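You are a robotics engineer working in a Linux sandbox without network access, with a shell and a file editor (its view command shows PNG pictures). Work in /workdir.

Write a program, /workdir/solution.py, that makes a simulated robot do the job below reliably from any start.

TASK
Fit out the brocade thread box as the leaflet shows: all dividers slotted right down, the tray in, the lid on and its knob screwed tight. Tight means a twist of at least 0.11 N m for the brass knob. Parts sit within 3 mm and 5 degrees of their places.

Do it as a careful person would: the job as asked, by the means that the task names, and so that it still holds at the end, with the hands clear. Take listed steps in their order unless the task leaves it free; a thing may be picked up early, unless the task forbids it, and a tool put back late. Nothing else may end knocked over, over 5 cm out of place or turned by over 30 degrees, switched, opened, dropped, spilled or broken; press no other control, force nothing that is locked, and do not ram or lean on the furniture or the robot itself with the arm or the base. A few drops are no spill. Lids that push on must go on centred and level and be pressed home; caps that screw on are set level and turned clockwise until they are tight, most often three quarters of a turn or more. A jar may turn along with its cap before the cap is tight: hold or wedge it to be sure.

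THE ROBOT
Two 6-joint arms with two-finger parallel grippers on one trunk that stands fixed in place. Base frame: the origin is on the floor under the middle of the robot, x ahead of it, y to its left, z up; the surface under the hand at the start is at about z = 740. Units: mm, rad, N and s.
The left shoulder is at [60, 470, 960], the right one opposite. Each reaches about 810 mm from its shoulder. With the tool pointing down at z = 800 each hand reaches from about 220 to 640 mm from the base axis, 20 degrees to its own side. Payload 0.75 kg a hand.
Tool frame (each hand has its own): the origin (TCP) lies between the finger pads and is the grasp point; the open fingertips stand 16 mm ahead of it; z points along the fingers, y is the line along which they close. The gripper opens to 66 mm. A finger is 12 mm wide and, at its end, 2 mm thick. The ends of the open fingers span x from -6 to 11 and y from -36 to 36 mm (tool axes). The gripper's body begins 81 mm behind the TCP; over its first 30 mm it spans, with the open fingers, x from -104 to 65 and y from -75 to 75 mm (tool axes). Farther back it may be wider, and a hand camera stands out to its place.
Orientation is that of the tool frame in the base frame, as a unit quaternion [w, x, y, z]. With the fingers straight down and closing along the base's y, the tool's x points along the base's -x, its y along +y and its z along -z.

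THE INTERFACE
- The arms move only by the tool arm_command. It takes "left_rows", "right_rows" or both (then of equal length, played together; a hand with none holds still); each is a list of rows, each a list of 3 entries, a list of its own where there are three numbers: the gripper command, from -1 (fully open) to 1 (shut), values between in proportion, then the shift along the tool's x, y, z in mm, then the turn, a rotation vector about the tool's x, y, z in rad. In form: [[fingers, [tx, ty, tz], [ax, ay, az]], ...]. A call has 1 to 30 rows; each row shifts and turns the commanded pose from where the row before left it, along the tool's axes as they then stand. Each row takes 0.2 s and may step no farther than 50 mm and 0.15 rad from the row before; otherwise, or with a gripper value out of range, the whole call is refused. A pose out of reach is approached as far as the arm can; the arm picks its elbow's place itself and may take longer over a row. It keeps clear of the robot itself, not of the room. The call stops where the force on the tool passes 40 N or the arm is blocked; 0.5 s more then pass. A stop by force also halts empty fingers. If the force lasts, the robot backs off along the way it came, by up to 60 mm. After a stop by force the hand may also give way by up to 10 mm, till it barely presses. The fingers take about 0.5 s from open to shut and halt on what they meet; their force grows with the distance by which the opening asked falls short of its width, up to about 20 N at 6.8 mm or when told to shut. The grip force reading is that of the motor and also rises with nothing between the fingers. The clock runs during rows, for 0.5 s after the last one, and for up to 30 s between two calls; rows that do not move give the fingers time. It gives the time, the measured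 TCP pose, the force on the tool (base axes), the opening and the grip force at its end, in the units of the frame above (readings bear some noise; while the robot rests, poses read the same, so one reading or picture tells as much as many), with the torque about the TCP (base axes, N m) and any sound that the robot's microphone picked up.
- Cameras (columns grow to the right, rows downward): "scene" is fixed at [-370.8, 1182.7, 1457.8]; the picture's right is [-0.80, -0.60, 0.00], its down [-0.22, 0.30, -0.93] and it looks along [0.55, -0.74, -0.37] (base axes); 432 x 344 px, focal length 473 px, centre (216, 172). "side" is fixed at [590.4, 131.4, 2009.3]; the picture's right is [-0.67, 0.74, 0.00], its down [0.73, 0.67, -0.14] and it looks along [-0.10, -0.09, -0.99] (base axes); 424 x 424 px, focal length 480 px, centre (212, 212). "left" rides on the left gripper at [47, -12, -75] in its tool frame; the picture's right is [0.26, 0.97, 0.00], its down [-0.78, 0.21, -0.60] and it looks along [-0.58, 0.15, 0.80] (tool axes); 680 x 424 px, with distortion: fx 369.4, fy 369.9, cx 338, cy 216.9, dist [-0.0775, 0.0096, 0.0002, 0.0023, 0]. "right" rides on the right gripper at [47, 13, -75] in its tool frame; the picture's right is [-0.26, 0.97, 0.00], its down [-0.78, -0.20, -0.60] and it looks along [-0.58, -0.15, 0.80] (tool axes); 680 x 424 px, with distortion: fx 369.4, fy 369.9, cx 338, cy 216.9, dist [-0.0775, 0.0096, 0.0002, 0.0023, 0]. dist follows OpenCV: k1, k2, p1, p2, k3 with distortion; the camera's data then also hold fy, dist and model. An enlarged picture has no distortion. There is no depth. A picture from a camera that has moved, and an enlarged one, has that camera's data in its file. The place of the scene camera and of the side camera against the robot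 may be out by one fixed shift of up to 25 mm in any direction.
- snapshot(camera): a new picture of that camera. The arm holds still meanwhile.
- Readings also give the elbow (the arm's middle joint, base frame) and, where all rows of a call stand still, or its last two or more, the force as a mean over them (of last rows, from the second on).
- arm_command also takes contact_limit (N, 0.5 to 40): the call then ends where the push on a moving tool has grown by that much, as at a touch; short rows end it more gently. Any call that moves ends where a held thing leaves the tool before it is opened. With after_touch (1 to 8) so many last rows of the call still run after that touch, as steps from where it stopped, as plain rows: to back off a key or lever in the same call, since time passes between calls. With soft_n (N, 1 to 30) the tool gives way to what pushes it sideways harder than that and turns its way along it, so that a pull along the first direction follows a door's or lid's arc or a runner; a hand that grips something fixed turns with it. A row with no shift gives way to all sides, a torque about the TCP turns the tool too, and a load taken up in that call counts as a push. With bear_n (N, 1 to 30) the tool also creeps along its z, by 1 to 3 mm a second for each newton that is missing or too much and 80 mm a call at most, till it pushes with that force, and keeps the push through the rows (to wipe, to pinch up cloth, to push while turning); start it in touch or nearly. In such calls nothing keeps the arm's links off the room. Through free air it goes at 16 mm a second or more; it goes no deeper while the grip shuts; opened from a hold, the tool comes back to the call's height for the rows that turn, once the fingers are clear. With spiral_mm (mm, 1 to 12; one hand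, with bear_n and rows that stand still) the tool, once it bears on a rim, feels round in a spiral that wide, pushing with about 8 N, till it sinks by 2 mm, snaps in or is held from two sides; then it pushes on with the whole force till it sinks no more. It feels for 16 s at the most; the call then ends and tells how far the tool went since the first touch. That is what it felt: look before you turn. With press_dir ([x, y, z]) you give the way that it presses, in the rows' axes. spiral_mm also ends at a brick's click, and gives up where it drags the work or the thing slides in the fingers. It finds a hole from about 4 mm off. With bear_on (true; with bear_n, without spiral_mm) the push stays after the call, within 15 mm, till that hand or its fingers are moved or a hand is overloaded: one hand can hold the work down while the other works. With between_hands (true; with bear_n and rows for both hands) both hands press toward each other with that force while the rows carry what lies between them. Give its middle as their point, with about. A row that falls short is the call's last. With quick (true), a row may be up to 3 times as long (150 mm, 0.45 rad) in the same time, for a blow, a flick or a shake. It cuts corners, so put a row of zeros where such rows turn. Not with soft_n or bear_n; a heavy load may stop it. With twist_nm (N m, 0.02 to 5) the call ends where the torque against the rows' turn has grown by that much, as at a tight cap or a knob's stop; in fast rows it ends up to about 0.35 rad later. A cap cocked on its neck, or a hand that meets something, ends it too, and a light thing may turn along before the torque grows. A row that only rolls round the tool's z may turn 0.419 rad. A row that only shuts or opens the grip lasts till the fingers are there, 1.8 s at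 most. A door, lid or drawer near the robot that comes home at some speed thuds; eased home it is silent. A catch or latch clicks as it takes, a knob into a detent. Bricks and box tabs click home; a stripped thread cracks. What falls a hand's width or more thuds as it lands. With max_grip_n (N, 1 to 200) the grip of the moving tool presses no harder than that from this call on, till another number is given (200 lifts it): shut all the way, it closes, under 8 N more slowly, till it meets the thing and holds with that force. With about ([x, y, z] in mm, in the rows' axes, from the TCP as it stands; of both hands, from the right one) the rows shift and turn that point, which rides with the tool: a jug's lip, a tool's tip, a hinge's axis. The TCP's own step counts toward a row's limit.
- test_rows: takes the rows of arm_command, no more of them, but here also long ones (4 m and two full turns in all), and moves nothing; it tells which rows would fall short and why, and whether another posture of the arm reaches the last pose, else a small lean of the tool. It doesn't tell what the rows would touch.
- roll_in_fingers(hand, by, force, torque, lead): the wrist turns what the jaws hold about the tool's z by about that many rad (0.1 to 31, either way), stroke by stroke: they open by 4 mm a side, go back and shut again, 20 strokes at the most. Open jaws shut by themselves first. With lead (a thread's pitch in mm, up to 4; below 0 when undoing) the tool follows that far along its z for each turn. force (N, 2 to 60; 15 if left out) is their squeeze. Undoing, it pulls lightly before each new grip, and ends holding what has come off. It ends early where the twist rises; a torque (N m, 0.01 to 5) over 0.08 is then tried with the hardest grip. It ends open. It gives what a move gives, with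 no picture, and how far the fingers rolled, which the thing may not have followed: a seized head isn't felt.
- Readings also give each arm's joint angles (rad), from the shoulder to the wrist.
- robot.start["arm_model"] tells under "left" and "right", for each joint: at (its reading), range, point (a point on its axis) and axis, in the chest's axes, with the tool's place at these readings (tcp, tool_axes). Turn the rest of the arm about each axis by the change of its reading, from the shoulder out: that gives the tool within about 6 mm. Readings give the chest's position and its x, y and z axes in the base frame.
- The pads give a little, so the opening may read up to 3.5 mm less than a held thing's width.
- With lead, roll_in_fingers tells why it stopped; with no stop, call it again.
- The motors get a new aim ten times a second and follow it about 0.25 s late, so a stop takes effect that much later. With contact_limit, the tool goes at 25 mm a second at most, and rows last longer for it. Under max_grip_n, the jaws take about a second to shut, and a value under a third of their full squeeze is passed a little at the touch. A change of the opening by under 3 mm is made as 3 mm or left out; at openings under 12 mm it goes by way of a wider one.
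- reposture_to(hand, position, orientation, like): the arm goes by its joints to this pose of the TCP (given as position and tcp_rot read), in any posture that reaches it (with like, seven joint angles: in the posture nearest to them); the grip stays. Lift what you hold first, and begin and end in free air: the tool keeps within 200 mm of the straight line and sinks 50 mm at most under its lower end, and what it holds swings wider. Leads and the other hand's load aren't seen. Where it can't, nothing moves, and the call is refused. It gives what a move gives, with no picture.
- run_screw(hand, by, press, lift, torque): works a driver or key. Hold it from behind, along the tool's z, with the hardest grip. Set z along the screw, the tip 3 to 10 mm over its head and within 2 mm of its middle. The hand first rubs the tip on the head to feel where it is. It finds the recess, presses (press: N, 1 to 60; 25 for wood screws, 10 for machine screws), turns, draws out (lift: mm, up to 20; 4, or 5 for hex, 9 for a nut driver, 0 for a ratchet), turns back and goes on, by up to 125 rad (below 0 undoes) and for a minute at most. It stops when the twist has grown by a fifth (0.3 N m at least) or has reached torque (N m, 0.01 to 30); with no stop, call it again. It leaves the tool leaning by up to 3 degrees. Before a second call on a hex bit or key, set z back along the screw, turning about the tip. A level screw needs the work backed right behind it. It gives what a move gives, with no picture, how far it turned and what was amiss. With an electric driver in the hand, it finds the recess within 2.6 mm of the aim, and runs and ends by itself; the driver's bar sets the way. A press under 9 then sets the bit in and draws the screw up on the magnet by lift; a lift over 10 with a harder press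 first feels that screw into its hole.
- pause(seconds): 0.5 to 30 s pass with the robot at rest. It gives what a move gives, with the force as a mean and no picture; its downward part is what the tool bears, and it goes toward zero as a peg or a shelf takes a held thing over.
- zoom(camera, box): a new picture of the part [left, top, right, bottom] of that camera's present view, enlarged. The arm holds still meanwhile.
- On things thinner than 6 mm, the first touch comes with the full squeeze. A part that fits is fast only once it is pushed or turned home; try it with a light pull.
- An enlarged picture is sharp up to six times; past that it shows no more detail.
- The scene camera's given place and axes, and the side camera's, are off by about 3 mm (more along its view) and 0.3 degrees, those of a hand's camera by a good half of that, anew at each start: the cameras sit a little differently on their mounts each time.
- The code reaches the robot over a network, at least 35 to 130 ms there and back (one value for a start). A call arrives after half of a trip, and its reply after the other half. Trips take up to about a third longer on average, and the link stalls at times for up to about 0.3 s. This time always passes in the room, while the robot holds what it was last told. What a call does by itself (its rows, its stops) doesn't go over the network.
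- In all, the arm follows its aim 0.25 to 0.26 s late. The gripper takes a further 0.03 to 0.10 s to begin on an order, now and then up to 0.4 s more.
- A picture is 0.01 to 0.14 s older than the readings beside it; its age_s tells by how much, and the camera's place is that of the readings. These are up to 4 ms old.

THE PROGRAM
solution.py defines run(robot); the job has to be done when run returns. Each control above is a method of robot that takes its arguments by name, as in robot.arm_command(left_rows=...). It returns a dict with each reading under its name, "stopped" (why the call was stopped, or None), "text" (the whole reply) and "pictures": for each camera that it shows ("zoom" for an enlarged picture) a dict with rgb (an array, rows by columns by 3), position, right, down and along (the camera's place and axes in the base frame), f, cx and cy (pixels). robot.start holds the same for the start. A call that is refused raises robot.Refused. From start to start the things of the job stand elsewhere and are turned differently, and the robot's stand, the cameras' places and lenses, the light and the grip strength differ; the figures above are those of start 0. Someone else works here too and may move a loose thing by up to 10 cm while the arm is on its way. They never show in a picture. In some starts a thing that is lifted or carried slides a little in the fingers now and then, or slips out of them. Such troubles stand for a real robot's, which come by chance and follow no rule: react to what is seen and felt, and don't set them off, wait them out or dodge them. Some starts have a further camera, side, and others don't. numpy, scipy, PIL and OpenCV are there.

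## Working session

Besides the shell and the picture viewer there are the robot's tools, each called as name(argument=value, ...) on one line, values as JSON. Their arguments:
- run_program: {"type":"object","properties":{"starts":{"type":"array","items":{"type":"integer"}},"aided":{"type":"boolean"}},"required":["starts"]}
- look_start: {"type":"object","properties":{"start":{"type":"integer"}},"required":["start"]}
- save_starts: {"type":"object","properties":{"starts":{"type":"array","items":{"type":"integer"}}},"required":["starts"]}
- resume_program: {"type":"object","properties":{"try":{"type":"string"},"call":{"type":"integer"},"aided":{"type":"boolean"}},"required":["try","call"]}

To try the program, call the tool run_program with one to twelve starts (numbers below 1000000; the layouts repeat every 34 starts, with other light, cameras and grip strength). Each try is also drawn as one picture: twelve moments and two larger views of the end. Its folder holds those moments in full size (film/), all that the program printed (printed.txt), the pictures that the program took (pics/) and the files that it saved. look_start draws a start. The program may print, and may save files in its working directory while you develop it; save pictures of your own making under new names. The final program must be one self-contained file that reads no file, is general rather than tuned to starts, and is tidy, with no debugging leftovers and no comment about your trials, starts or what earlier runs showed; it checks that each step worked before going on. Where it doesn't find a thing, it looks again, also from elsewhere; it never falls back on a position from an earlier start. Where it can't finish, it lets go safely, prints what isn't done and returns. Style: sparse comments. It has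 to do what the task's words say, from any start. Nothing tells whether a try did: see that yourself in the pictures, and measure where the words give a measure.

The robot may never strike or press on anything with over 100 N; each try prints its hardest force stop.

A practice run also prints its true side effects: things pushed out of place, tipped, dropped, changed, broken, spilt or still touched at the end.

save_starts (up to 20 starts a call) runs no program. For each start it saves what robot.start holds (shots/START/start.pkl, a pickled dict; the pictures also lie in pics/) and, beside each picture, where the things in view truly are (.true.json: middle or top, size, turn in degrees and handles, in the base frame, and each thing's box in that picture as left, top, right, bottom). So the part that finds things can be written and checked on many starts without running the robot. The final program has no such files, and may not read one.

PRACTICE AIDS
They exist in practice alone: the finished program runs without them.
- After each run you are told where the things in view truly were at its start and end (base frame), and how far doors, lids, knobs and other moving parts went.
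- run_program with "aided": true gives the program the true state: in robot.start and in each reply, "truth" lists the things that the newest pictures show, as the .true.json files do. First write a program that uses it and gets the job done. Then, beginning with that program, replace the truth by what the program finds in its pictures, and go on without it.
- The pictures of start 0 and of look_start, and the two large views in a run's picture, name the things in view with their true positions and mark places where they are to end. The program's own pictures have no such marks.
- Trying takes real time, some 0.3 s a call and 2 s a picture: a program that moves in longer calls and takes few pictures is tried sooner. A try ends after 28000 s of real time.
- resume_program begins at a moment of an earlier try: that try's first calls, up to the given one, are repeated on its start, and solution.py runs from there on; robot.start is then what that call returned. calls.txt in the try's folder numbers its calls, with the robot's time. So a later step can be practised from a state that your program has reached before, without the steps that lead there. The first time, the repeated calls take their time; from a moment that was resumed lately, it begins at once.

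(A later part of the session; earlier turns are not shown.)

View /tmp/sc.png

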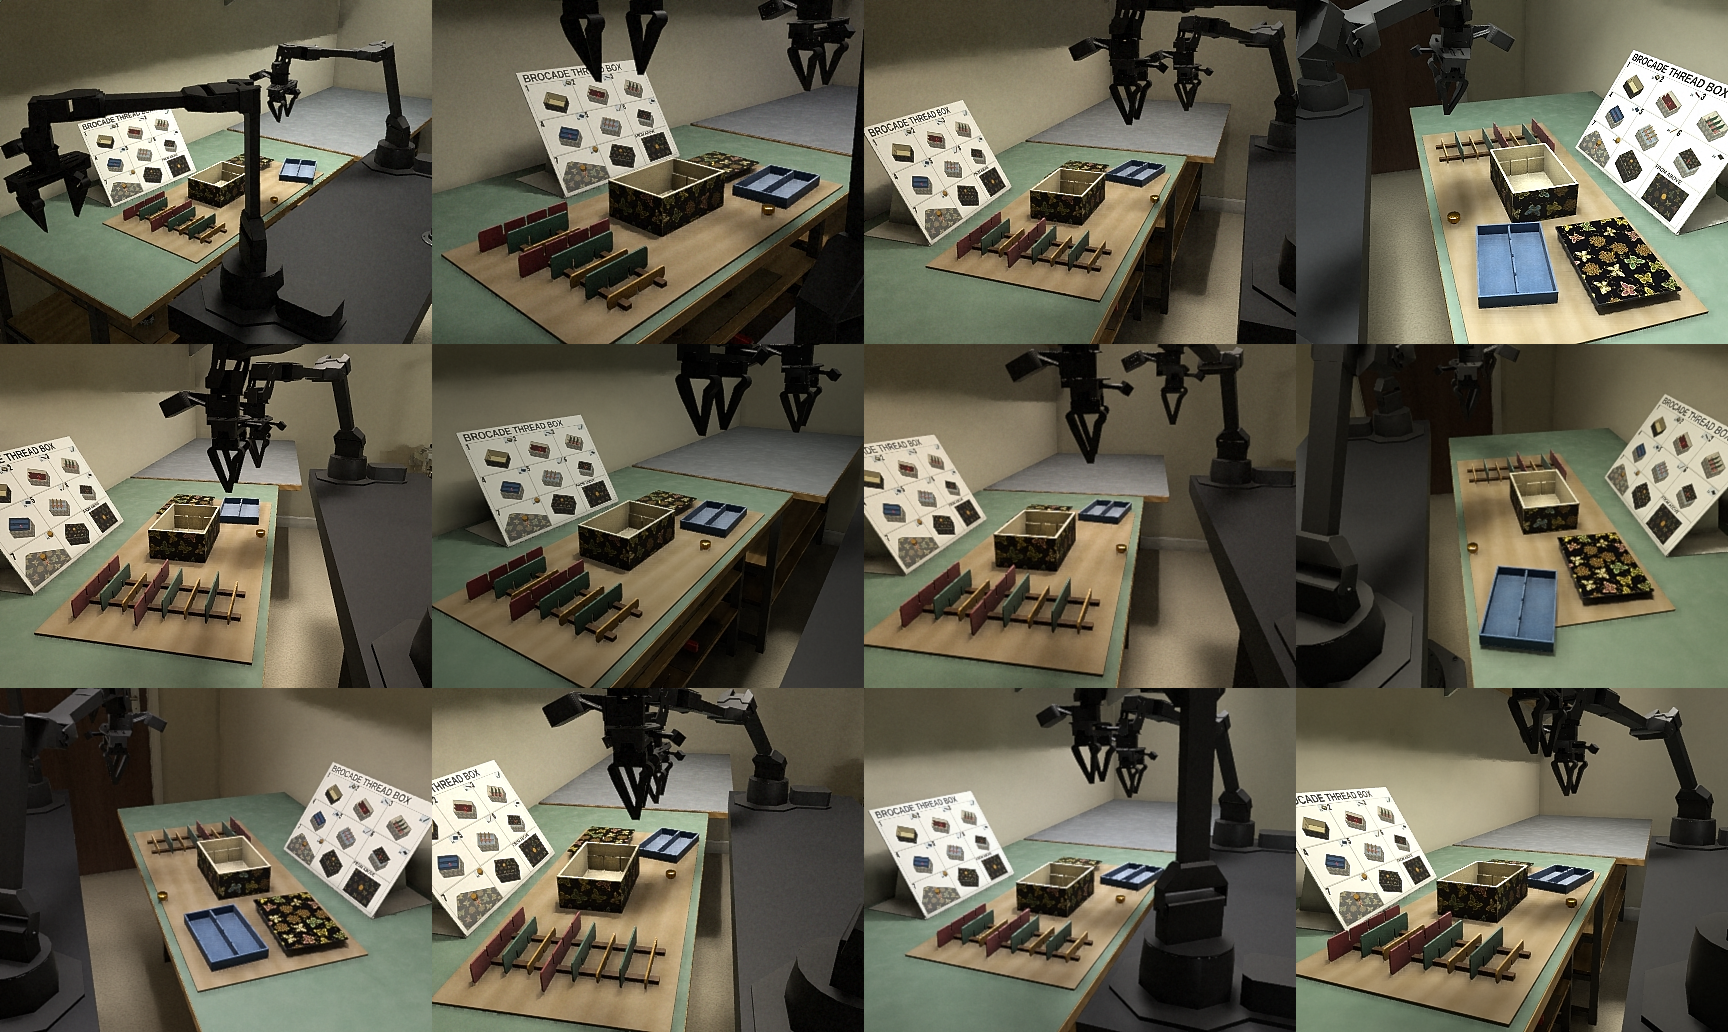

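```bash
cd /workdir; cat > solution.py <<'E'
import numpy as np, cv2, pickle
def run(robot):
    def sv(r,n):
        for c,p in r['pictures'].items():
            cv2.imwrite(f'{n}_{c}.png',p['rgb'][:,:,::-1])
            print(n,c,{a:(b if a!='rgb' else b.shape) for a,b in p.items()})
    r=robot.zoom(camera='scene',box=[20,60,250,210]); print(r['text']); sv(r,'a')
    r=robot.zoom(camera='scene',box=[80,70,160,135]); sv(r,'b')
    r=robot.zoom(camera='scene',box=[150,70,230,135]); sv(r,'c')
    r=robot.zoom(camera='scene',box=[90,105,170,170]); sv(r,'d')
    r=robot.zoom(camera='scene',box=[160,100,240,165]); sv(r,'e')
    r=robot.zoom(camera='scene',box=[110,145,190,210]); sv(r,'f')
    r=robot.zoom(camera='scene',box=[170,135,250,200]); sv(r,'g')
    r=robot.zoom(camera='scene',box=[170,150,300,240]); sv(r,'h')
    r=robot.zoom(camera='scene',box=[40,190,250,320]); sv(r,'i')
    r=robot.zoom(camera='scene',box=[220,140,400,230]); sv(r,'j')
    r=robot.snapshot(camera='right'); print(r['text']); print(r.keys())
    r=robot.arm_command(right_rows=[[-1,[0,0,-10],[0,0,0]]]); print(r['text']); print(r.keys(), r['pictures'].keys())
    print(robot.start.get('truth'))
    print([a for a in dir(robot) if not a.startswith('_')])
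E
```

```text
(no output)
```

run_program(starts=[1], aided=true)

```text
start 1: the program ran to its end; ended at 1 s after 12 calls; force stops 0; side effects: none; picture: runs/003_start1/film.png
truly, at the start (base frame, mm): low divider middle [415.0, 300.0, 757.0], turned -90.0 degrees; cross divider middle [455.0, 300.0, 766.0], turned -90.0 degrees; low divider middle [495.0, 300.0, 757.0], turned -90.0 degrees; cross divider middle [535.0, 300.0, 766.0], turned -90.0 degrees; long divider middle [575.0, 300.0, 766.0], turned -90.0 degrees; low divider middle [615.0, 300.0, 757.0], turned -90.0 degrees; cross divider middle [655.0, 300.0, 766.0], turned -90.0 degrees; long divider middle [695.0, 300.0, 766.0], turned -90.0 degrees; lift-out tray middle [465.0, -220.0, 759.0], turned -87.0 degrees; brocade lid middle [645.0, -220.0, 768.0], turned -92.0 degrees; brass knob middle [414.0, -85.0, 755.0], turned 132.0 degrees; brocade thread box middle [575.0, 40.0, 785.0], turned -90.0 degrees; cartonnage board middle [555.0, 40.0, 749.0], turned -90.0 degrees
truly, at the end (base frame, mm): low divider middle [415.0, 300.0, 757.0], turned -90.0 degrees; cross divider middle [455.0, 300.0, 766.0], turned -90.0 degrees; low divider middle [495.0, 300.0, 757.0], turned -90.0 degrees; cross divider middle [535.0, 300.0, 766.0], turned -90.0 degrees; long divider middle [575.0, 300.0, 766.0], turned -90.0 degrees; low divider middle [615.0, 300.0, 757.0], turned -90.0 degrees; cross divider middle [655.0, 300.0, 766.0], turned -90.0 degrees; long divider middle [695.0, 300.0, 766.0], turned -90.0 degrees; lift-out tray middle [465.0, -220.0, 759.0], turned -87.0 degrees; brocade lid middle [645.0, -220.0, 768.0], turned -92.0 degrees; brass knob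 middle [414.0, -85.0, 755.0], turned 132.0 degrees; brocade thread box middle [575.0, 40.0, 785.0], turned -90.0 degrees; cartonnage board middle [555.0, 40.0, 749.0], turned -90.0 degrees
0.0, -317.9, 1202.1]
right joints allow a turn about the tool's z of: [2.094, -3.84]
chest position: [0.0, -0.2, 960.0]
chest axes: [[1.0, 0.0, 0.0], [0.0, 1.0, 0.0], [0.0, 0.0, 1.0]]
dict_keys(['stopped', 'text', 't', 'left_position', 'left_tcp_rot', 'left_force', 'left_ft_torque', 'left_opening', 'left_grip_force', 'left_joint angles', 'left_elbow', 'right_position', 'right_tcp_rot', 'right_force', 'right_ft_torque', 'right_opening', 'right_grip_force', 'right_joint angles', 'right_elbow', "right joints allow a turn about the tool's z of", 'chest position', 'chest axes', 'truth', 'pictures']) dict_keys([])
[{'name': 'low divider', 'centre': [415.0, 300.0, 757.0], 'size': [121.0, 3.0, 22.0], 'yaw': -90.0, 'tilt': 0, 'foot_top_z': [746.0, 768.0]}, {'name': 'cross divider', 'centre': [455.0, 300.0, 766.0], 'size': [129.0, 3.0, 40.0], 'yaw': -90.0, 'tilt': 0, 'foot_top_z': [746.0, 786.0]}, {'name': 'low divider', 'centre': [495.0, 300.0, 757.0], 'size': [121.0, 3.0, 22.0], 'yaw': -90.0, 'tilt': 0, 'foot_top_z': [746.0, 768.0]}, {'name': 'cross divider', 'centre': [535.0, 300.0, 766.0], 'size': [129.0, 3.0, 40.0], 'yaw': -90.0, 'tilt': 0, 'foot_top_z': [746.0, 786.0]}, {'name': 'long divider', 'centre': [575.0, 300.0, 766.0], 'size': [189.0, 3.0, 40.0], 'yaw': -90.0, 'tilt': 0, 'foot_top_z': [746.0, 786.0]}, {'name': 'low divider', 'centre': [615.0, 300.0, 757.0], 'size': [121.0, 3.0, 22.0], 'yaw': -90.0, 'tilt': 0, 'foot_top_z': [746.0, 768.0]}, {'name': 'cross divider', 'centre': [655.0, 300.0, 766.0], 'size': [129.0, 3.0, 40.0], 'yaw': -90.0, 'tilt': 0, 'foot_top_z': [746.0, 786.0]},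 {'name': 'long divider', 'centre': [695.0, 300.0, 766.0], 'size': [189.0, 3.0, 40.0], 'yaw': -90.0, 'tilt': 0, 'foot_top_z': [746.0, 786.0]}, {'name': 'lift-out tray', 'centre': [465.0, -220.0, 759.0], 'size': [188.0, 128.0, 26.0], 'yaw': -87.0, 'tilt': 0, 'foot_top_z': [746.0, 772.0]}, {'name': 'brocade lid', 'centre': [645.0, -220.0, 768.0], 'size': [206.0, 146.0, 20.0], 'yaw': -92.0, 'tilt': 0, 'foot_top_z': [758.0, 778.0]}, {'name': 'brass knob', 'centre': [414.0, -85.0, 755.0], 'size': [26.0, 26.0, 18.0], 'yaw': 132.0, 'tilt': 0, 'foot_top_z': [746.0, 764.0]}, {'name': 'brocade thread box', 'centre': [575.0, 40.0, 785.0], 'size': [200.0, 140.0, 78.0], 'yaw': -90.0, 'tilt': 0, 'foot_top_z': [746.0, 824.0]}, {'name': 'cartonnage board', 'centre': [555.0, 40.0, 749.0], 'size': [800.0, 380.0, 18.0], 'yaw': -90.0, 'tilt': 0, 'foot_top_z': [740.0, 758.0]}]
['Refused', 'start']
```

```bash
cd /workdir; ls runs/* runs/003_start1/*; cat runs/003_start1/printed.txt | cut -c1-400 | head -90; cat runs/003_start1/calls.txt
```

```text
runs/003_start1/a_zoom.png
runs/003_start1/b_zoom.png
runs/003_start1/c_zoom.png
runs/003_start1/calls.txt
runs/003_start1/d_zoom.png
runs/003_start1/e_zoom.png
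runs/003_start1/f_zoom.png
runs/003_start1/film.png
runs/003_start1/g_zoom.png
runs/003_start1/h_zoom.png
runs/003_start1/i_zoom.png
runs/003_start1/j_zoom.png
runs/003_start1/printed.txt
runs/003_start1/solution.py

runs/003_start1:
a_zoom.png
b_zoom.png
c_zoom.png
calls.txt
d_zoom.png
e_zoom.png
f_zoom.png
film
film.png
g_zoom.png
h_zoom.png
i_zoom.png
j_zoom.png
pics
printed.txt
solution.py

runs/003_start1/film:
00_0s.png
01_0s.png
02_0s.png
03_0s.png
04_0s.png
05_0s.png
06_1s.png
07_1s.png
08_1s.png
09_1s.png
10_1s.png
11_1s.png

runs/003_start1/pics:
000_left.json
000_left.png
000_right.json
000_right.png
000_scene.json
000_scene.png
000_side.json
000_side.png
001_zoom.json
001_zoom.png
002_zoom.json
002_zoom.png
003_zoom.json
003_zoom.png
004_zoom.json
004_zoom.png
005_zoom.json
005_zoom.png
006_zoom.json
006_zoom.png
007_zoom.json
007_zoom.png
008_zoom.json
008_zoom.png
009_zoom.json
009_zoom.png
010_zoom.json
010_zoom.png
011_right.json
011_right.png
1.88 times; it has an f, cx and cy of its own
a zoom {'position': array([  -1.6,  727.4, 1158.5]), 'right': array([-0.7412, -0.6713,  0.    ]), 'down': array([-0.2144,  0.2367, -0.9476]), 'along': array([ 0.6362, -0.7023, -0.3194]), 'f': 887.6, 'cx': 368.1, 'cy': 241.5, 'age_s': 0.086, 'rgb': (344, 432, 3)}
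b zoom {'position': array([  -1.6,  727.4, 1158.5]), 'right': array([-0.7412, -0.6713,  0.    ]), 'down': array([-0.2144,  0.2367, -0.9476]), 'along': array([ 0.6362, -0.7023, -0.3194]), 'f': 2501.0, 'cx': 724.1, 'cy': 539.8, 'age_s': 0.08, 'rgb': (344, 432, 3)}
c zoom {'position': array([  -1.6,  727.4, 1158.5]), 'right': array([-0.7412, -0.6713,  0.    ]), 'down': array([-0.2144,  0.2367, -0.9476]), 'along': array([ 0.6362, -0.7023, -0.3194]), 'f': 2501.0, 'cx': 353.6, 'cy': 539.8, 'age_s': 0.074, 'rgb': (344, 432, 3)}
d zoom {'position': array([  -1.6,  727.4, 1158.5]), 'right': array([-0.7412, -0.6713,  0.    ]), 'down': array([-0.2144,  0.2367, -0.9476]), 'along': array([ 0.6362, -0.7023, -0.3194]), 'f': 2501.0, 'cx': 671.1, 'cy': 354.6, 'age_s': 0.057, 'rgb': (344, 432, 3)}
e zoom {'position': array([  -1.6,  727.4, 1158.5]), 'right': array([-0.7412, -0.6713,  0.    ]), 'down': array([-0.2144,  0.2367, -0.9476]), 'along': array([ 0.6362, -0.7023, -0.3194]), 'f': 2501.0, 'cx': 300.7, 'cy': 381.0, 'age_s': 0.107, 'rgb': (344, 432, 3)}
f zoom {'position': array([  -1.6,  727.4, 1158.5]), 'right': array([-0.7412, -0.6713,  0.    ]), 'down': array([-0.2144,  0.2367, -0.9476]), 'along': array([ 0.6362, -0.7023, -0.3194]), 'f': 2501.0, 'cx': 565.3, 'cy': 142.9, 'age_s': 0.091, 'rgb': (344, 432, 3)}
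g zoom {'position': array([  -1.6,  727.4, 1158.5]), 'right': array([-0.7412, -0.6713,  0.    ]), 'down': array([-0.2144,  0.2367, -0.9476]), 'along': array([ 0.6362, -0.7023, -0.3194]), 'f': 2501.0, 'cx': 247.8, 'cy': 195.8, 'age_s': 0.084, 'rgb': (344, 432, 3)}
h zoom {'position': array([  -1.6,  727.4, 1158.5]), 'right': array([-0.7412, -0.6713,  0.    ]), 'down': array([-0.2144,  0.2367, -0.9476]), 'along': array([ 0.6362, -0.7023, -0.3194]), 'f': 1570.4, 'cx': 152.9, 'cy': 95.6, 'age_s': 0.068, 'rgb': (344, 432, 3)}
i zoom {'position': array([  -1.6,  727.4, 1158.5]), 'right': array([-0.7412, -0.6713,  0.    ]), 'down': array([-0.2144,  0.2367, -0.9476]), 'along': array([ 0.6362, -0.7023, -0.3194]), 'f': 972.1, 'cx': 362.1, 'cy': 1.3, 'age_s': 0.062, 'rgb': (344, 432, 3)}
j zoom {'position': array([  -1.6,  727.4, 1158.5]), 'right': array([-0.7412, -0.6713,  0.    ]), 'down': array([-0.2144,  0.2367, -0.9476]), 'along': array([ 0.6362, -0.7023, -0.3194]), 'f': 1134.2, 'cx': -9.6, 'cy': 140.8, 'age_s': 0.112, 'rgb': (344, 432, 3)}
taken
dict_keys(['stopped', 'text', 'taken', 'truth', 'pictures'])
t: 1.4
left_position: [413.2, 336.5, 1077.4]
left_tcp_rot: [-0.007, 0.001, 1.0, 0.002]
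left_force: [1.6, -0.1, 0.3]
left_ft_torque: [0.05, 0.09, -0.01]
left_opening: 66.0
left_grip_force: 0.1
left_joint angles: [0.361, 0.073, 0.0, 1.424, 0.0, 1.66, 0.358]
left_elbow: [136.0, 441.2, 1255.1]
right_position: [342.6, -80.3, 1037.2]
right_tcp_rot: [-0.004, -0.003, 1.0, -0.007]
right_force: [-2.9, -3.3, -0.7]
right_ft_torque: [0.08, -0.09, -0.01]
right_opening: 66.0
right_grip_force: 0.1
right_joint angles: [0.944, 0.463, 0.0, 0.991, 0.0, 1.705, 0.937]
right_elbow: [170.0, -317.9, 1202.1]
right joints allow a turn about the tool's z of: [2.094, -3.84]
chest position: [0.0, -0.2, 960.0]
chest axes: [[1.0, 0.0, 0.0], [0.0, 1.0, 0.0], [0.0, 0.0, 1.0]]
dict_keys(['stopped', 'text', 't', 'left_position', 'left_tcp_rot', 'left_force', 'left_ft_torque', 'left_opening', 'left_grip_force', 'left_joint angles', 'left_elbow', 'right_position', 'right_tcp_rot', 'right_force', 'right_ft_torque', 'right_opening', 'right_grip_force', 'right_joint angles', 'right_elbow', "right joints allow a turn about the tool's z of", 'chest position', 'chest axes', 'tru
[{'name': 'low divider', 'centre': [415.0, 300.0, 757.0], 'size': [121.0, 3.0, 22.0], 'yaw': -90.0, 'tilt': 0, 'foot_top_z': [746.0, 768.0]}, {'name': 'cross divider', 'centre': [455.0, 300.0, 766.0], 'size': [129.0, 3.0, 40.0], 'yaw': -90.0, 'tilt': 0, 'foot_top_z': [746.0, 786.0]}, {'name': 'low divider', 'centre': [495.0, 300.0, 757.0], 'size': [121.0, 3.0, 22.0], 'yaw': -90.0, 'tilt': 0, 'foot
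['Refused', 'start']
1 0.1 s zoom
2 0.1 s zoom
3 0.2 s zoom
4 0.2 s zoom
5 0.3 s zoom
6 0.3 s zoom
7 0.4 s zoom
8 0.5 s zoom
9 0.5 s zoom
10 0.6 s zoom
11 0.6 s snapshot
12 1.4 s arm_command
```

```bash
cd /workdir; mkdir -p tools; cat > tools/mont.py <<'E'
import sys,cv2,numpy as np
out=sys.argv[1]; cols=int(sys.argv[2]); sc=float(sys.argv[3]); fs=sys.argv[4:]
ims=[]
for f in fs:
    im=cv2.imread(f)
    im=cv2.resize(im,None,fx=sc,fy=sc,interpolation=cv2.INTER_AREA if sc<1 else cv2.INTER_CUBIC)
    cv2.putText(im,f.split('/')[-1][:-4],(2,12),0,0.45,(0,255,255),1)
    ims.append(im)
h=max(i.shape[0] for i in ims); w=max(i.shape[1] for i in ims)
ims=[np.pad(i,((0,h-i.shape[0]),(0,w-i.shape[1]),(0,0))) for i in ims]
while len(ims)%cols: ims.append(np.zeros_like(ims[0]))
cv2.imwrite(out,np.vstack([np.hstack(ims[r:r+cols]) for r in range(0,len(ims),cols)]))
E
cd runs/003_start1; python3 ../../tools/mont.py /tmp/m.png 3 1.3 [a-g]_zoom.png; python3 ../../tools/mont.py /tmp/m2.png 3 1.4 [h-j]_zoom.png
```

```text
(no output)
```

View /tmp/m.png

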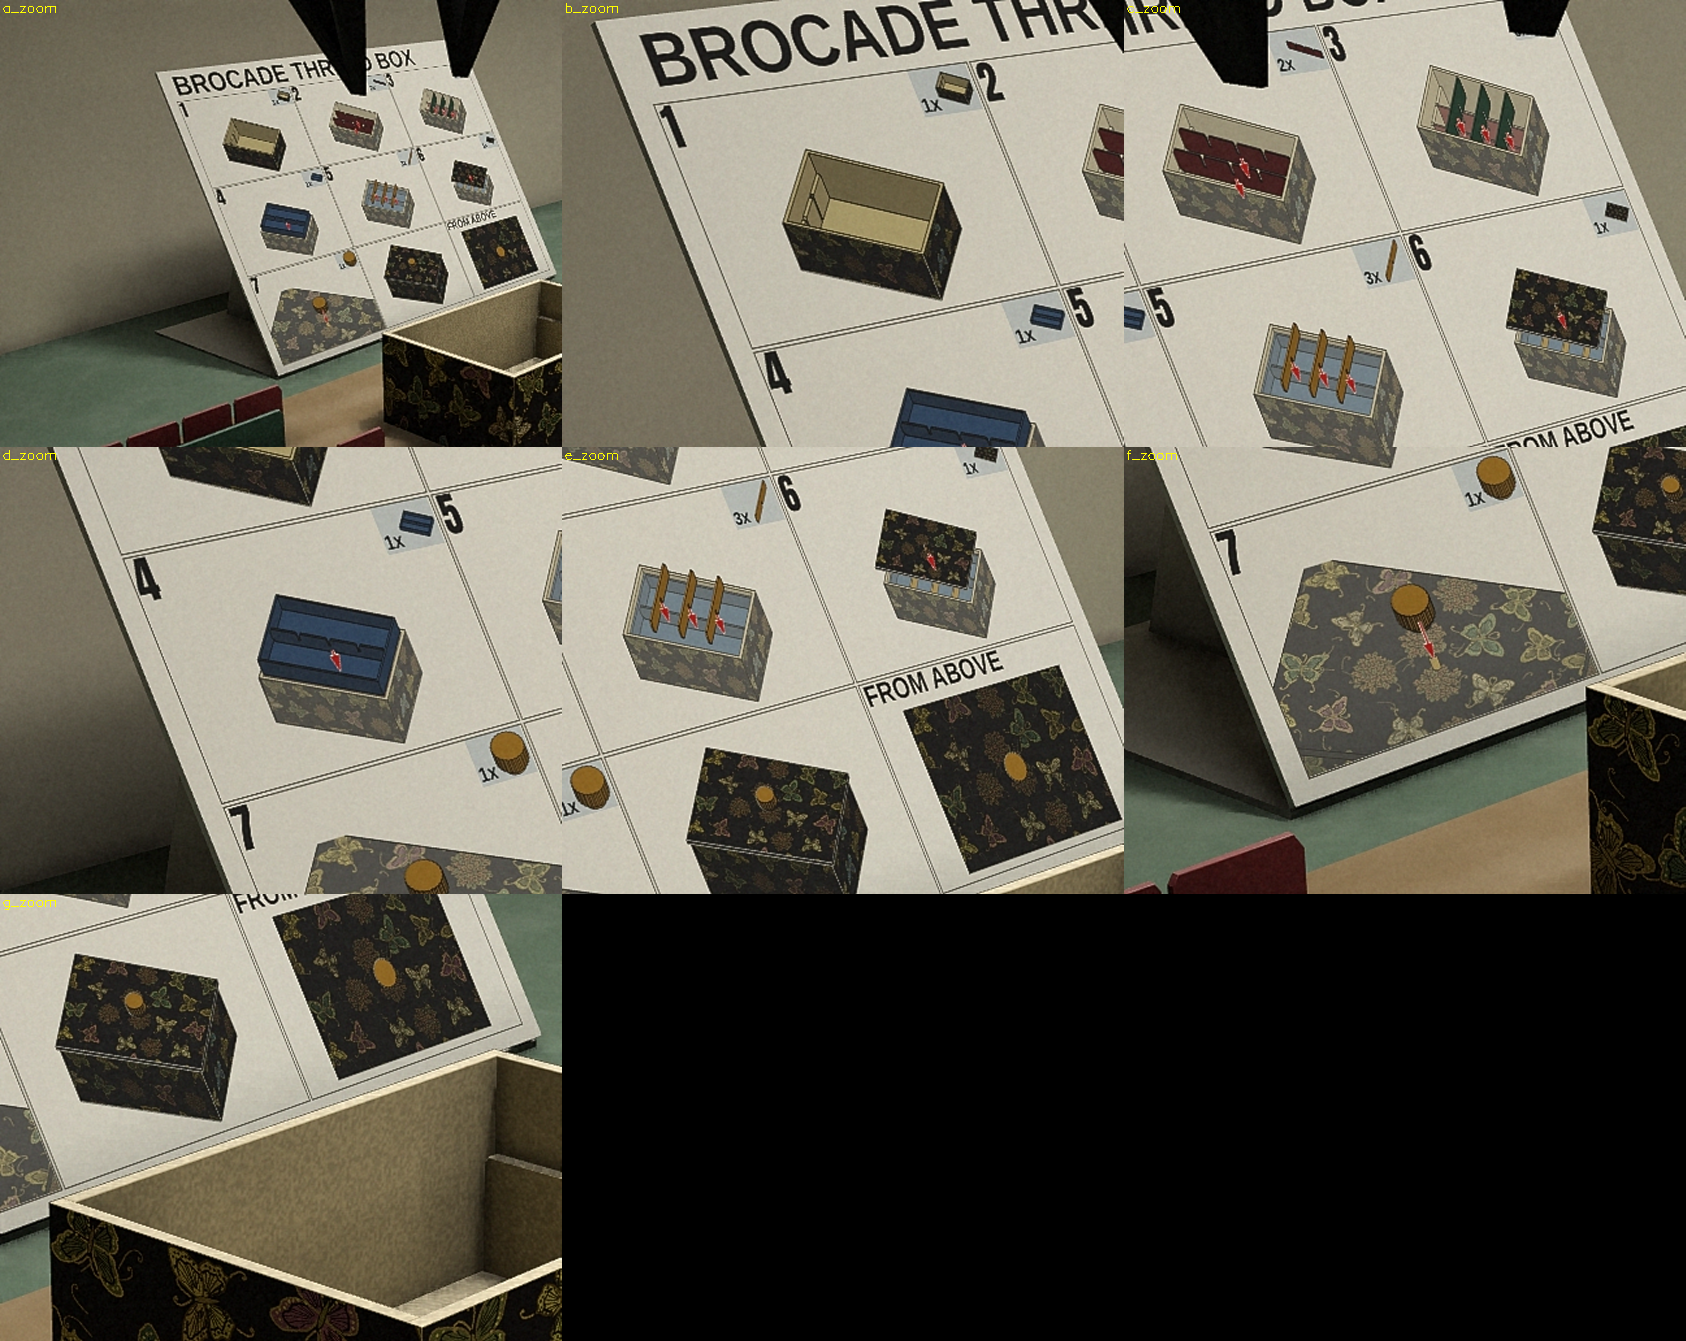

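View /tmp/m2.png

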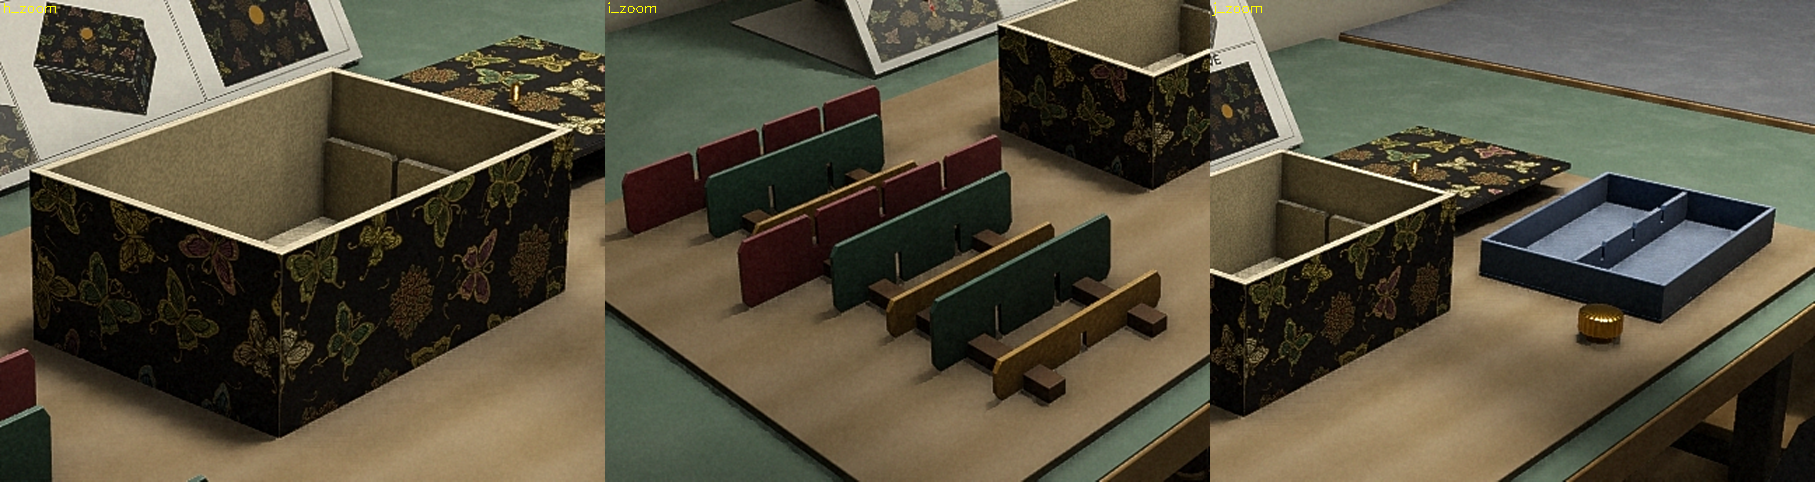

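```bash
cd /workdir; cat > lib0.py <<'E'
import numpy as np, cv2, pickle, time
from scipy.spatial.transform import Rotation as Rot
np.set_printoptions(precision=2,suppress=True,linewidth=200)
def quatR(q): return Rot.from_quat([q[1],q[2],q[3],q[0]]).as_matrix()
def rv(v): return Rot.from_rotvec(v).as_matrix()
def logR(R): return Rot.from_matrix(R).as_rotvec()
DOWN=np.diag([-1.,1,-1])
def toolR(yaw=0,lean=0,roll=0):
    # yaw about base z (deg), lean: fingers point outward (tool -x)
    return rv([0,0,np.radians(yaw)])@DOWN@rv([0,-np.radians(lean),0])@rv([np.radians(roll),0,0])
class Rig:
    def __init__(s,robot):
        s.robot=robot; s.r=robot.start; s.g={'left':-1.,'right':-1.}; s.n=0; s.log=[]
        s.truth=robot.start.get('truth')
    def pose(s,h): return np.array(s.r[h+'_position'],float),quatR(s.r[h+'_tcp_rot'])
    def cmd(s,h,rows,**k):
        r=s.robot.arm_command(**{h+'_rows':[[float(a),[float(x) for x in b],[float(x) for x in c]] for a,b,c in rows]},**k)
        s.r=r; s.g[h]=rows[-1][0]
        if r['stopped']: print('STOP',r['stopped'])
        return r
    def rows(s,h,p,R,step=40,astep=0.12,p0=None,R0=None):
        if p0 is None: p0,R0=s.pose(h)
        w=logR(R0.T@R); n=int(max(1,np.ceil(np.linalg.norm(p-p0)/step),np.ceil(np.linalg.norm(w)/astep)))
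        return [[s.g[h],(R0@rv(w*i/n)).T@(p-p0)/n,w/n] for i in range(n)]
    def move(s,h,p,R,step=40,astep=0.12,tag='',**k):
        p=np.array(p,float); rows=s.rows(h,p,R,step,astep)
        for i in range(0,len(rows),30): r=s.cmd(h,rows[i:i+30],**k)
        q,Q=s.pose(h)
        print(tag,'t',r['t'],'aim',p,'err',q-p,'rot',np.degrees(logR(Q@R.T)),'F',r[h+'_force'],'j',r[h+'_joint angles'])
        return r
    def pic(s,cam,name,box=None):
        r=s.robot.snapshot(camera=cam) if box is None else s.robot.zoom(camera=cam,box=[float(b) for b in box])
        p=list(r['pictures'].values())[0]
        cv2.imwrite(name+'.png',p['rgb'][:,:,::-1])
        if 'truth' in r: s.truth=r['truth']
        pickle.dump(dict(pic=p,read={k:v for k,v in s.r.items() if k not in('pictures','truth')},truth=r.get('truth')),open(name+'.pkl','wb'))
        return p
    def thing(s,n): return [t for t in s.truth if t['name']==n]
E
cat > exp.py <<'E'
def run(robot):
    g=Rig(robot); h='left'
    B=np.array(g.thing('brocade thread box')[0]['centre'])
    g.move('right',[300,-300,1000],toolR(0))
    g.move(h,[B[0]-60,B[1],950],toolR(0)); g.pic(h,'a1')
    for i in range(3):
        r=g.cmd(h,[[-1,[0,0,0],[0,0,0]]]); print('zero',g.pose(h)[0],r['left_force'])
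    for i in range(6):
        r=g.cmd(h,[[-1,[1,0,0],[0,0,0]]]); print('x+1',g.pose(h)[0],r['left_force'])
    for i in range(6):
        r=g.cmd(h,[[-1,[0,0,-1],[0,0,0]]]); print('z-1',g.pose(h)[0],r['left_force'])
    print(r['text'])
    g.move(h,[B[0],B[1]+60,930],toolR(-90)); g.pic(h,'a2')
    g.move(h,[B[0],B[1]+20,860],toolR(-90)); g.pic(h,'a3')
    g.pic(h,'a3z',[200,130,480,300])
    g.cmd(h,[[1,[0,0,0],[0,0,0]]]); g.pic(h,'a4'); print(g.r['text'])
    g.move(h,[B[0],B[1]+20,900],toolR(-45))
    g.move(h,[B[0]-20,B[1]+20,900],toolR(0))
    g.move(h,[B[0]-20,B[1]+20,820],toolR(0)); g.pic(h,'a5')
    for i in range(8):
        r=g.move(h,g.pose(h)[0]+[-10,0,0],toolR(0),contact_limit=15)
        if r['stopped']: print(r['text']); break
    g.pic(h,'a6'); print(g.thing('brocade thread box'))
    g.move(h,g.pose(h)[0]+[10,0,100],toolR(0))
    g.cmd(h,[[-1,[0,0,0],[0,0,0]]])
    g.move(h,[B[0]-100,B[1]+260,900],toolR(0)); g.pic(h,'a7')
    g.move(h,[B[0]-200,B[1]+260,800],toolR(0,20)); g.pic(h,'a8')
    h='right'
    g.move(h,[B[0]-200,B[1]-260,900],toolR(0)); g.pic(h,'b1')
    g.move(h,[B[0]-0,B[1]-260,860],toolR(0)); g.pic(h,'b2')
    g.move(h,[B[0]-230,B[1]-90,830],toolR(0)); g.pic(h,'b3')
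E
cat lib0.py exp.py > solution.py
```

```text
(no output)
```

run_program(starts=[28], aided=true)

```text
start 28: the program ran to its end; ended at 47 s after 50 calls; force stops 0; side effects: none; picture: runs/004_start28/film.png
truly, at the start (base frame, mm): low divider middle [315.0, 350.0, 757.0], turned -90.0 degrees; cross divider middle [355.0, 350.0, 766.0], turned -90.0 degrees; low divider middle [395.0, 350.0, 757.0], turned -90.0 degrees; cross divider middle [435.0, 350.0, 766.0], turned -90.0 degrees; long divider middle [475.0, 350.0, 766.0], turned -90.0 degrees; low divider middle [515.0, 350.0, 757.0], turned -90.0 degrees; cross divider middle [555.0, 350.0, 766.0], turned -90.0 degrees; long divider middle [595.0, 350.0, 766.0], turned -90.0 degrees; lift-out tray middle [365.0, -170.0, 759.0], turned -87.0 degrees; brocade lid middle [545.0, -170.0, 768.0], turned -92.0 degrees; brass knob middle [286.0, 6.0, 755.0], turned -95.0 degrees; brocade thread box middle [475.0, 90.0, 785.0], turned -90.0 degrees; cartonnage board middle [455.0, 90.0, 749.0], turned -90.0 degrees
truly, at the end (base frame, mm): low divider middle [315.0, 350.0, 757.0], turned -90.0 degrees; cross divider middle [355.0, 350.0, 766.0], turned -90.0 degrees; low divider middle [395.0, 350.0, 757.0], turned -90.0 degrees; cross divider middle [435.0, 350.0, 766.0], turned -90.0 degrees; long divider middle [475.0, 350.0, 766.0], turned -90.0 degrees; low divider middle [515.0, 350.0, 757.0], turned -90.0 degrees; cross divider middle [555.0, 350.0, 766.0], turned -90.0 degrees; long divider middle [595.0, 350.0, 766.0], turned -90.0 degrees; lift-out tray middle [365.0, -170.0, 759.0], turned -87.0 degrees; brocade lid middle [545.0, -170.0, 768.0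], turned -92.0 degrees; brass knob middle [286.0, 6.0, 755.0], turned -95.0 degrees; brocade thread box middle [432.0, 96.0, 785.0], turned -86.0 degrees; cartonnage board middle [455.0, 90.0, 749.0], turned -90.0 degrees
14, 0.799, 0.0, 0.922, -0.003, 1.447, -0.072]
 t 26.2 aim [455. 110. 900.] err [ 1.  -0.4  4.1] rot [-0.34 -0.23 -0.11] F [5.3, -4.1, -0.8] j [0.738, 0.695, 0.0, 1.038, 0.003, 1.4, 0.735]
 t 27.4 aim [455. 110. 820.] err [ 3.  -2.7 20. ] rot [-1.26 -1.26  0.11] F [1.1, 0.2, 0.6] j [0.738, 0.752, 0.0, 1.154, 0.002, 1.203, 0.738]
 t 28.4 aim [448.  107.3 840. ] err [ 2.6  0.1 -3.2] rot [-0.34 -0.34  0.11] F [0.5, -0.3, 1.5] j [0.749, 0.754, 0.0, 1.161, 0.002, 1.218, 0.749]
 t 29.4 aim [440.6 107.4 836.8] err [-3.   2.2 -9.5] rot [1.15 1.15 0.11] F [3.5, -2.4, -0.1] j [0.763, 0.754, 0.0, 1.196, 0.002, 1.218, 0.763]
 t 30.4 aim [427.6 109.6 827.3] err [-1.4 -0.3 -5. ] rot [0.46 0.46 0.  ] F [4.4, -3.4, -1.4] j [0.777, 0.723, 0.0, 1.272, 0.002, 1.161, 0.777]
 t 31.4 aim [416.2 109.3 822.3] err [2.9 2.3 1.4] rot [-0.23 -0.34  0.  ] F [5.7, -3.7, -1.4] j [0.785, 0.686, 0.0, 1.337, -0.002, 1.112, 0.787]
 t 32.3 aim [409.1 111.6 823.7] err [1.2 0.6 0.6] rot [-0.11 -0.34  0.46] F [5.4, -4.6, 0.2] j [0.798, 0.665, 0.0, 1.374, -0.003, 1.1, 0.806]
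 t 33.3 aim [400.3 112.2 824.3] err [-0.2  0.1  0.7] rot [0.11 0.11 0.23] F [6.1, -4.8, -0.5] j [0.81, 0.646, 0.0, 1.407, 0.002, 1.091, 0.812]
 t 34.3 aim [390.1 112.3 825. ] err [ 0.  -1.5  0.1] rot [ 0.11  0.11 -0.57] F [4.4, -3.6, 0.2] j [0.827, 0.628, 0.0, 1.438, 0.0, 1.077, 0.819]
 t 35.2 aim [380.1 110.8 825.1] err [1.  1.4 0.2] rot [-0.23 -0.23  0.  ] F [4.8, -4.3, -0.8] j [0.84, 0.602, 0.0, 1.485, 0.0, 1.049, 0.838]
[{'name': 'brocade thread box', 'centre': [433.0, 96.0, 785.0], 'size': [200.0, 140.0, 78.0], 'yaw': -86.0, 'tilt': 0, 'foot_top_z': [746.0, 824.0]}]
 t 36.5 aim [391.1 112.2 925.3] err [-7.4 -3.3 -5.7] rot [ 0.34  0.34 -0.11] F [0.6, -0.5, -1.8] j [0.84, 0.501, 0.0, 1.325, 0.002, 1.326, 0.836]
 t 39.8 aim [375. 350. 900.] err [-0.6 -3.3  2.5] rot [-0.92 -0.34  0.34] F [3.0, -0.9, -0.5] j [0.367, 0.061, 0.0, 2.046, 0.014, 1.025, 0.363]
 t 41.4 aim [275. 350. 800.] err [7.8 0.9 4.2] rot [-1.04 -0.98  0.63] F [0.3, -0.6, 1.3] j [0.656, -0.002, 0.0, 2.688, -0.944, 0.26, 1.567]
 t 43.2 aim [ 275. -170.  900.] err [-2.9 -4.   0.5] rot [-0.34  0.    0.11] F [-1.4, -2.0, -0.3] j [0.951, 0.15, 0.0, 1.936, -0.003, 1.061, 0.949]
 t 45.1 aim [ 475. -170.  860.] err [-0.5  0.6 -0.1] rot [ 0.34  0.23 -0.23] F [-4.2, -4.1, 0.2] j [0.625, 0.654, 0.0, 1.262, 0.007, 1.225, 0.625]
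 t 47.4 aim [245.   0. 830.] err [ 1.1  1.  -1.3] rot [-0.34 -0.46  0.23] F [-1.5, -4.9, 0.3] j [1.197, 0.681, 0.0, 1.328, -0.009, 1.134, 1.196]
```

```bash
cd /workdir/runs/004_start28; head -50 printed.txt | cut -c1-220; python3 ../../tools/mont.py /tmp/m.png 3 0.9 a1.png a2.png a3.png a3z.png a4.png a5.png a7.png a8.png b1.png b2.png b3.png
```

```text
 t 2.4 aim [ 300. -300. 1000.] err [0.8 0.6 0.4] rot [0.46 0.34 0.  ] F [2.9, 1.5, 1.2] j [0.611, -0.188, 0.0, 1.981, 0.01, 1.349, 0.607]
 t 4.6 aim [415.  90. 950.] err [-0.8  3.1 -1.4] rot [0.46 0.11 0.  ] F [-3.4, 3.6, -1.1] j [0.819, 0.606, 0.0, 1.045, -0.005, 1.497, 0.819]
zero [414.7  92.6 948.6] [-3.9, 4.0, -1.2]
zero [415.   92.5 948.9] [-3.7, 4.8, -1.0]
zero [415.   92.4 948.9] [-4.1, 3.7, -0.9]
x+1 [415.1  92.4 948.9] [-3.8, 3.0, -0.5]
x+1 [415.1  92.4 949. ] [-4.2, 3.4, -0.8]
x+1 [415.   92.3 949. ] [-2.7, 2.0, -0.3]
x+1 [414.   91.4 948.8] [1.1, -0.3, 1.2]
x+1 [412.5  91.3 947.8] [2.6, -2.3, 1.2]
x+1 [412.1  91.2 947.6] [1.6, -2.4, 1.3]
z-1 [412.   91.2 947.5] [1.2, -2.1, 1.2]
z-1 [412.   91.2 947.4] [1.2, -0.7, -0.1]
z-1 [412.1  91.2 947.4] [-0.1, 0.6, -0.9]
z-1 [411.3  91.7 947.9] [-1.9, 3.0, -1.0]
z-1 [411.1  91.6 948.1] [-3.0, 2.3, -1.2]
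z-1 [411.   91.8 948.9] [-1.8, 2.9, -1.5]
t: 16.2
left_position: [411.0, 91.8, 948.9]
left_tcp_rot: [-0.004, -0.002, 1.0, 0.009]
left_force: [-1.8, 2.9, -1.5]
left_ft_torque: [-0.1, -0.04, -0.01]
left_opening: 66.1
left_grip_force: 0.0
left_joint angles: [0.826, 0.611, 0.0, 1.038, -0.005, 1.513, 0.827]
left_elbow: [209.9, 307.7, 1171.8]
right_position: [299.4, -300.2, 999.3]
right_tcp_rot: [-0.003, 0.0, 1.0, 0.004]
right_force: [2.0, 1.2, 0.4]
right_ft_torque: [-0.05, 0.05, 0.02]
right_opening: 66.1
right_grip_force: 0.1
right_joint angles: [0.609, -0.194, 0.0, 1.99, 0.012, 1.346, 0.607]
right_elbow: [61.0, -470.1, 1266.2]
left joints allow a turn about the tool's z of: [3.84, -2.094]
chest position: [0.0, 0.0, 960.0]
chest axes: [[1.0, 0.0, 0.0], [0.0, 1.0, 0.0], [0.0, 0.0, 1.0]]
 t 19.6 aim [475. 150. 930.] err [-2.1 -1.8  7.9] rot [-0.49 -0.49  0.16] F [-1.9, 2.1, 1.1] j [0.661, 0.62, 0.0, 1.058, 0.002, 1.452, -0.909]
 t 20.8 aim [475. 110. 860.] err [-0.6  1.6  0.2] rot [ 0.16  0.32 -0.4 ] F [-5.2, 2.8, -0.4] j [0.712, 0.799, 0.0, 0.993, 0.0, 1.354, -0.866]
t: 22.2
left_position: [475.4, 110.7, 859.7]
left_tcp_rot: [-0.002, 0.71, 0.705, -0.001]
left_force: [-4.8, 3.3, -0.2]
left_mean force: [-4.17, 3.64, 0.42]
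left_ft_torque: [0.03, 0.09, 0.01]
left_opening: 0.0
left_grip_force: 16.0
left_joint angles: [0.714, 0.805, 0.0, 0.988, 0.0, 1.354, -0.866]
left_elbow: [255.1, 301.9, 1124.9]
right_position: [299.3, -300.3, 999.4]
```

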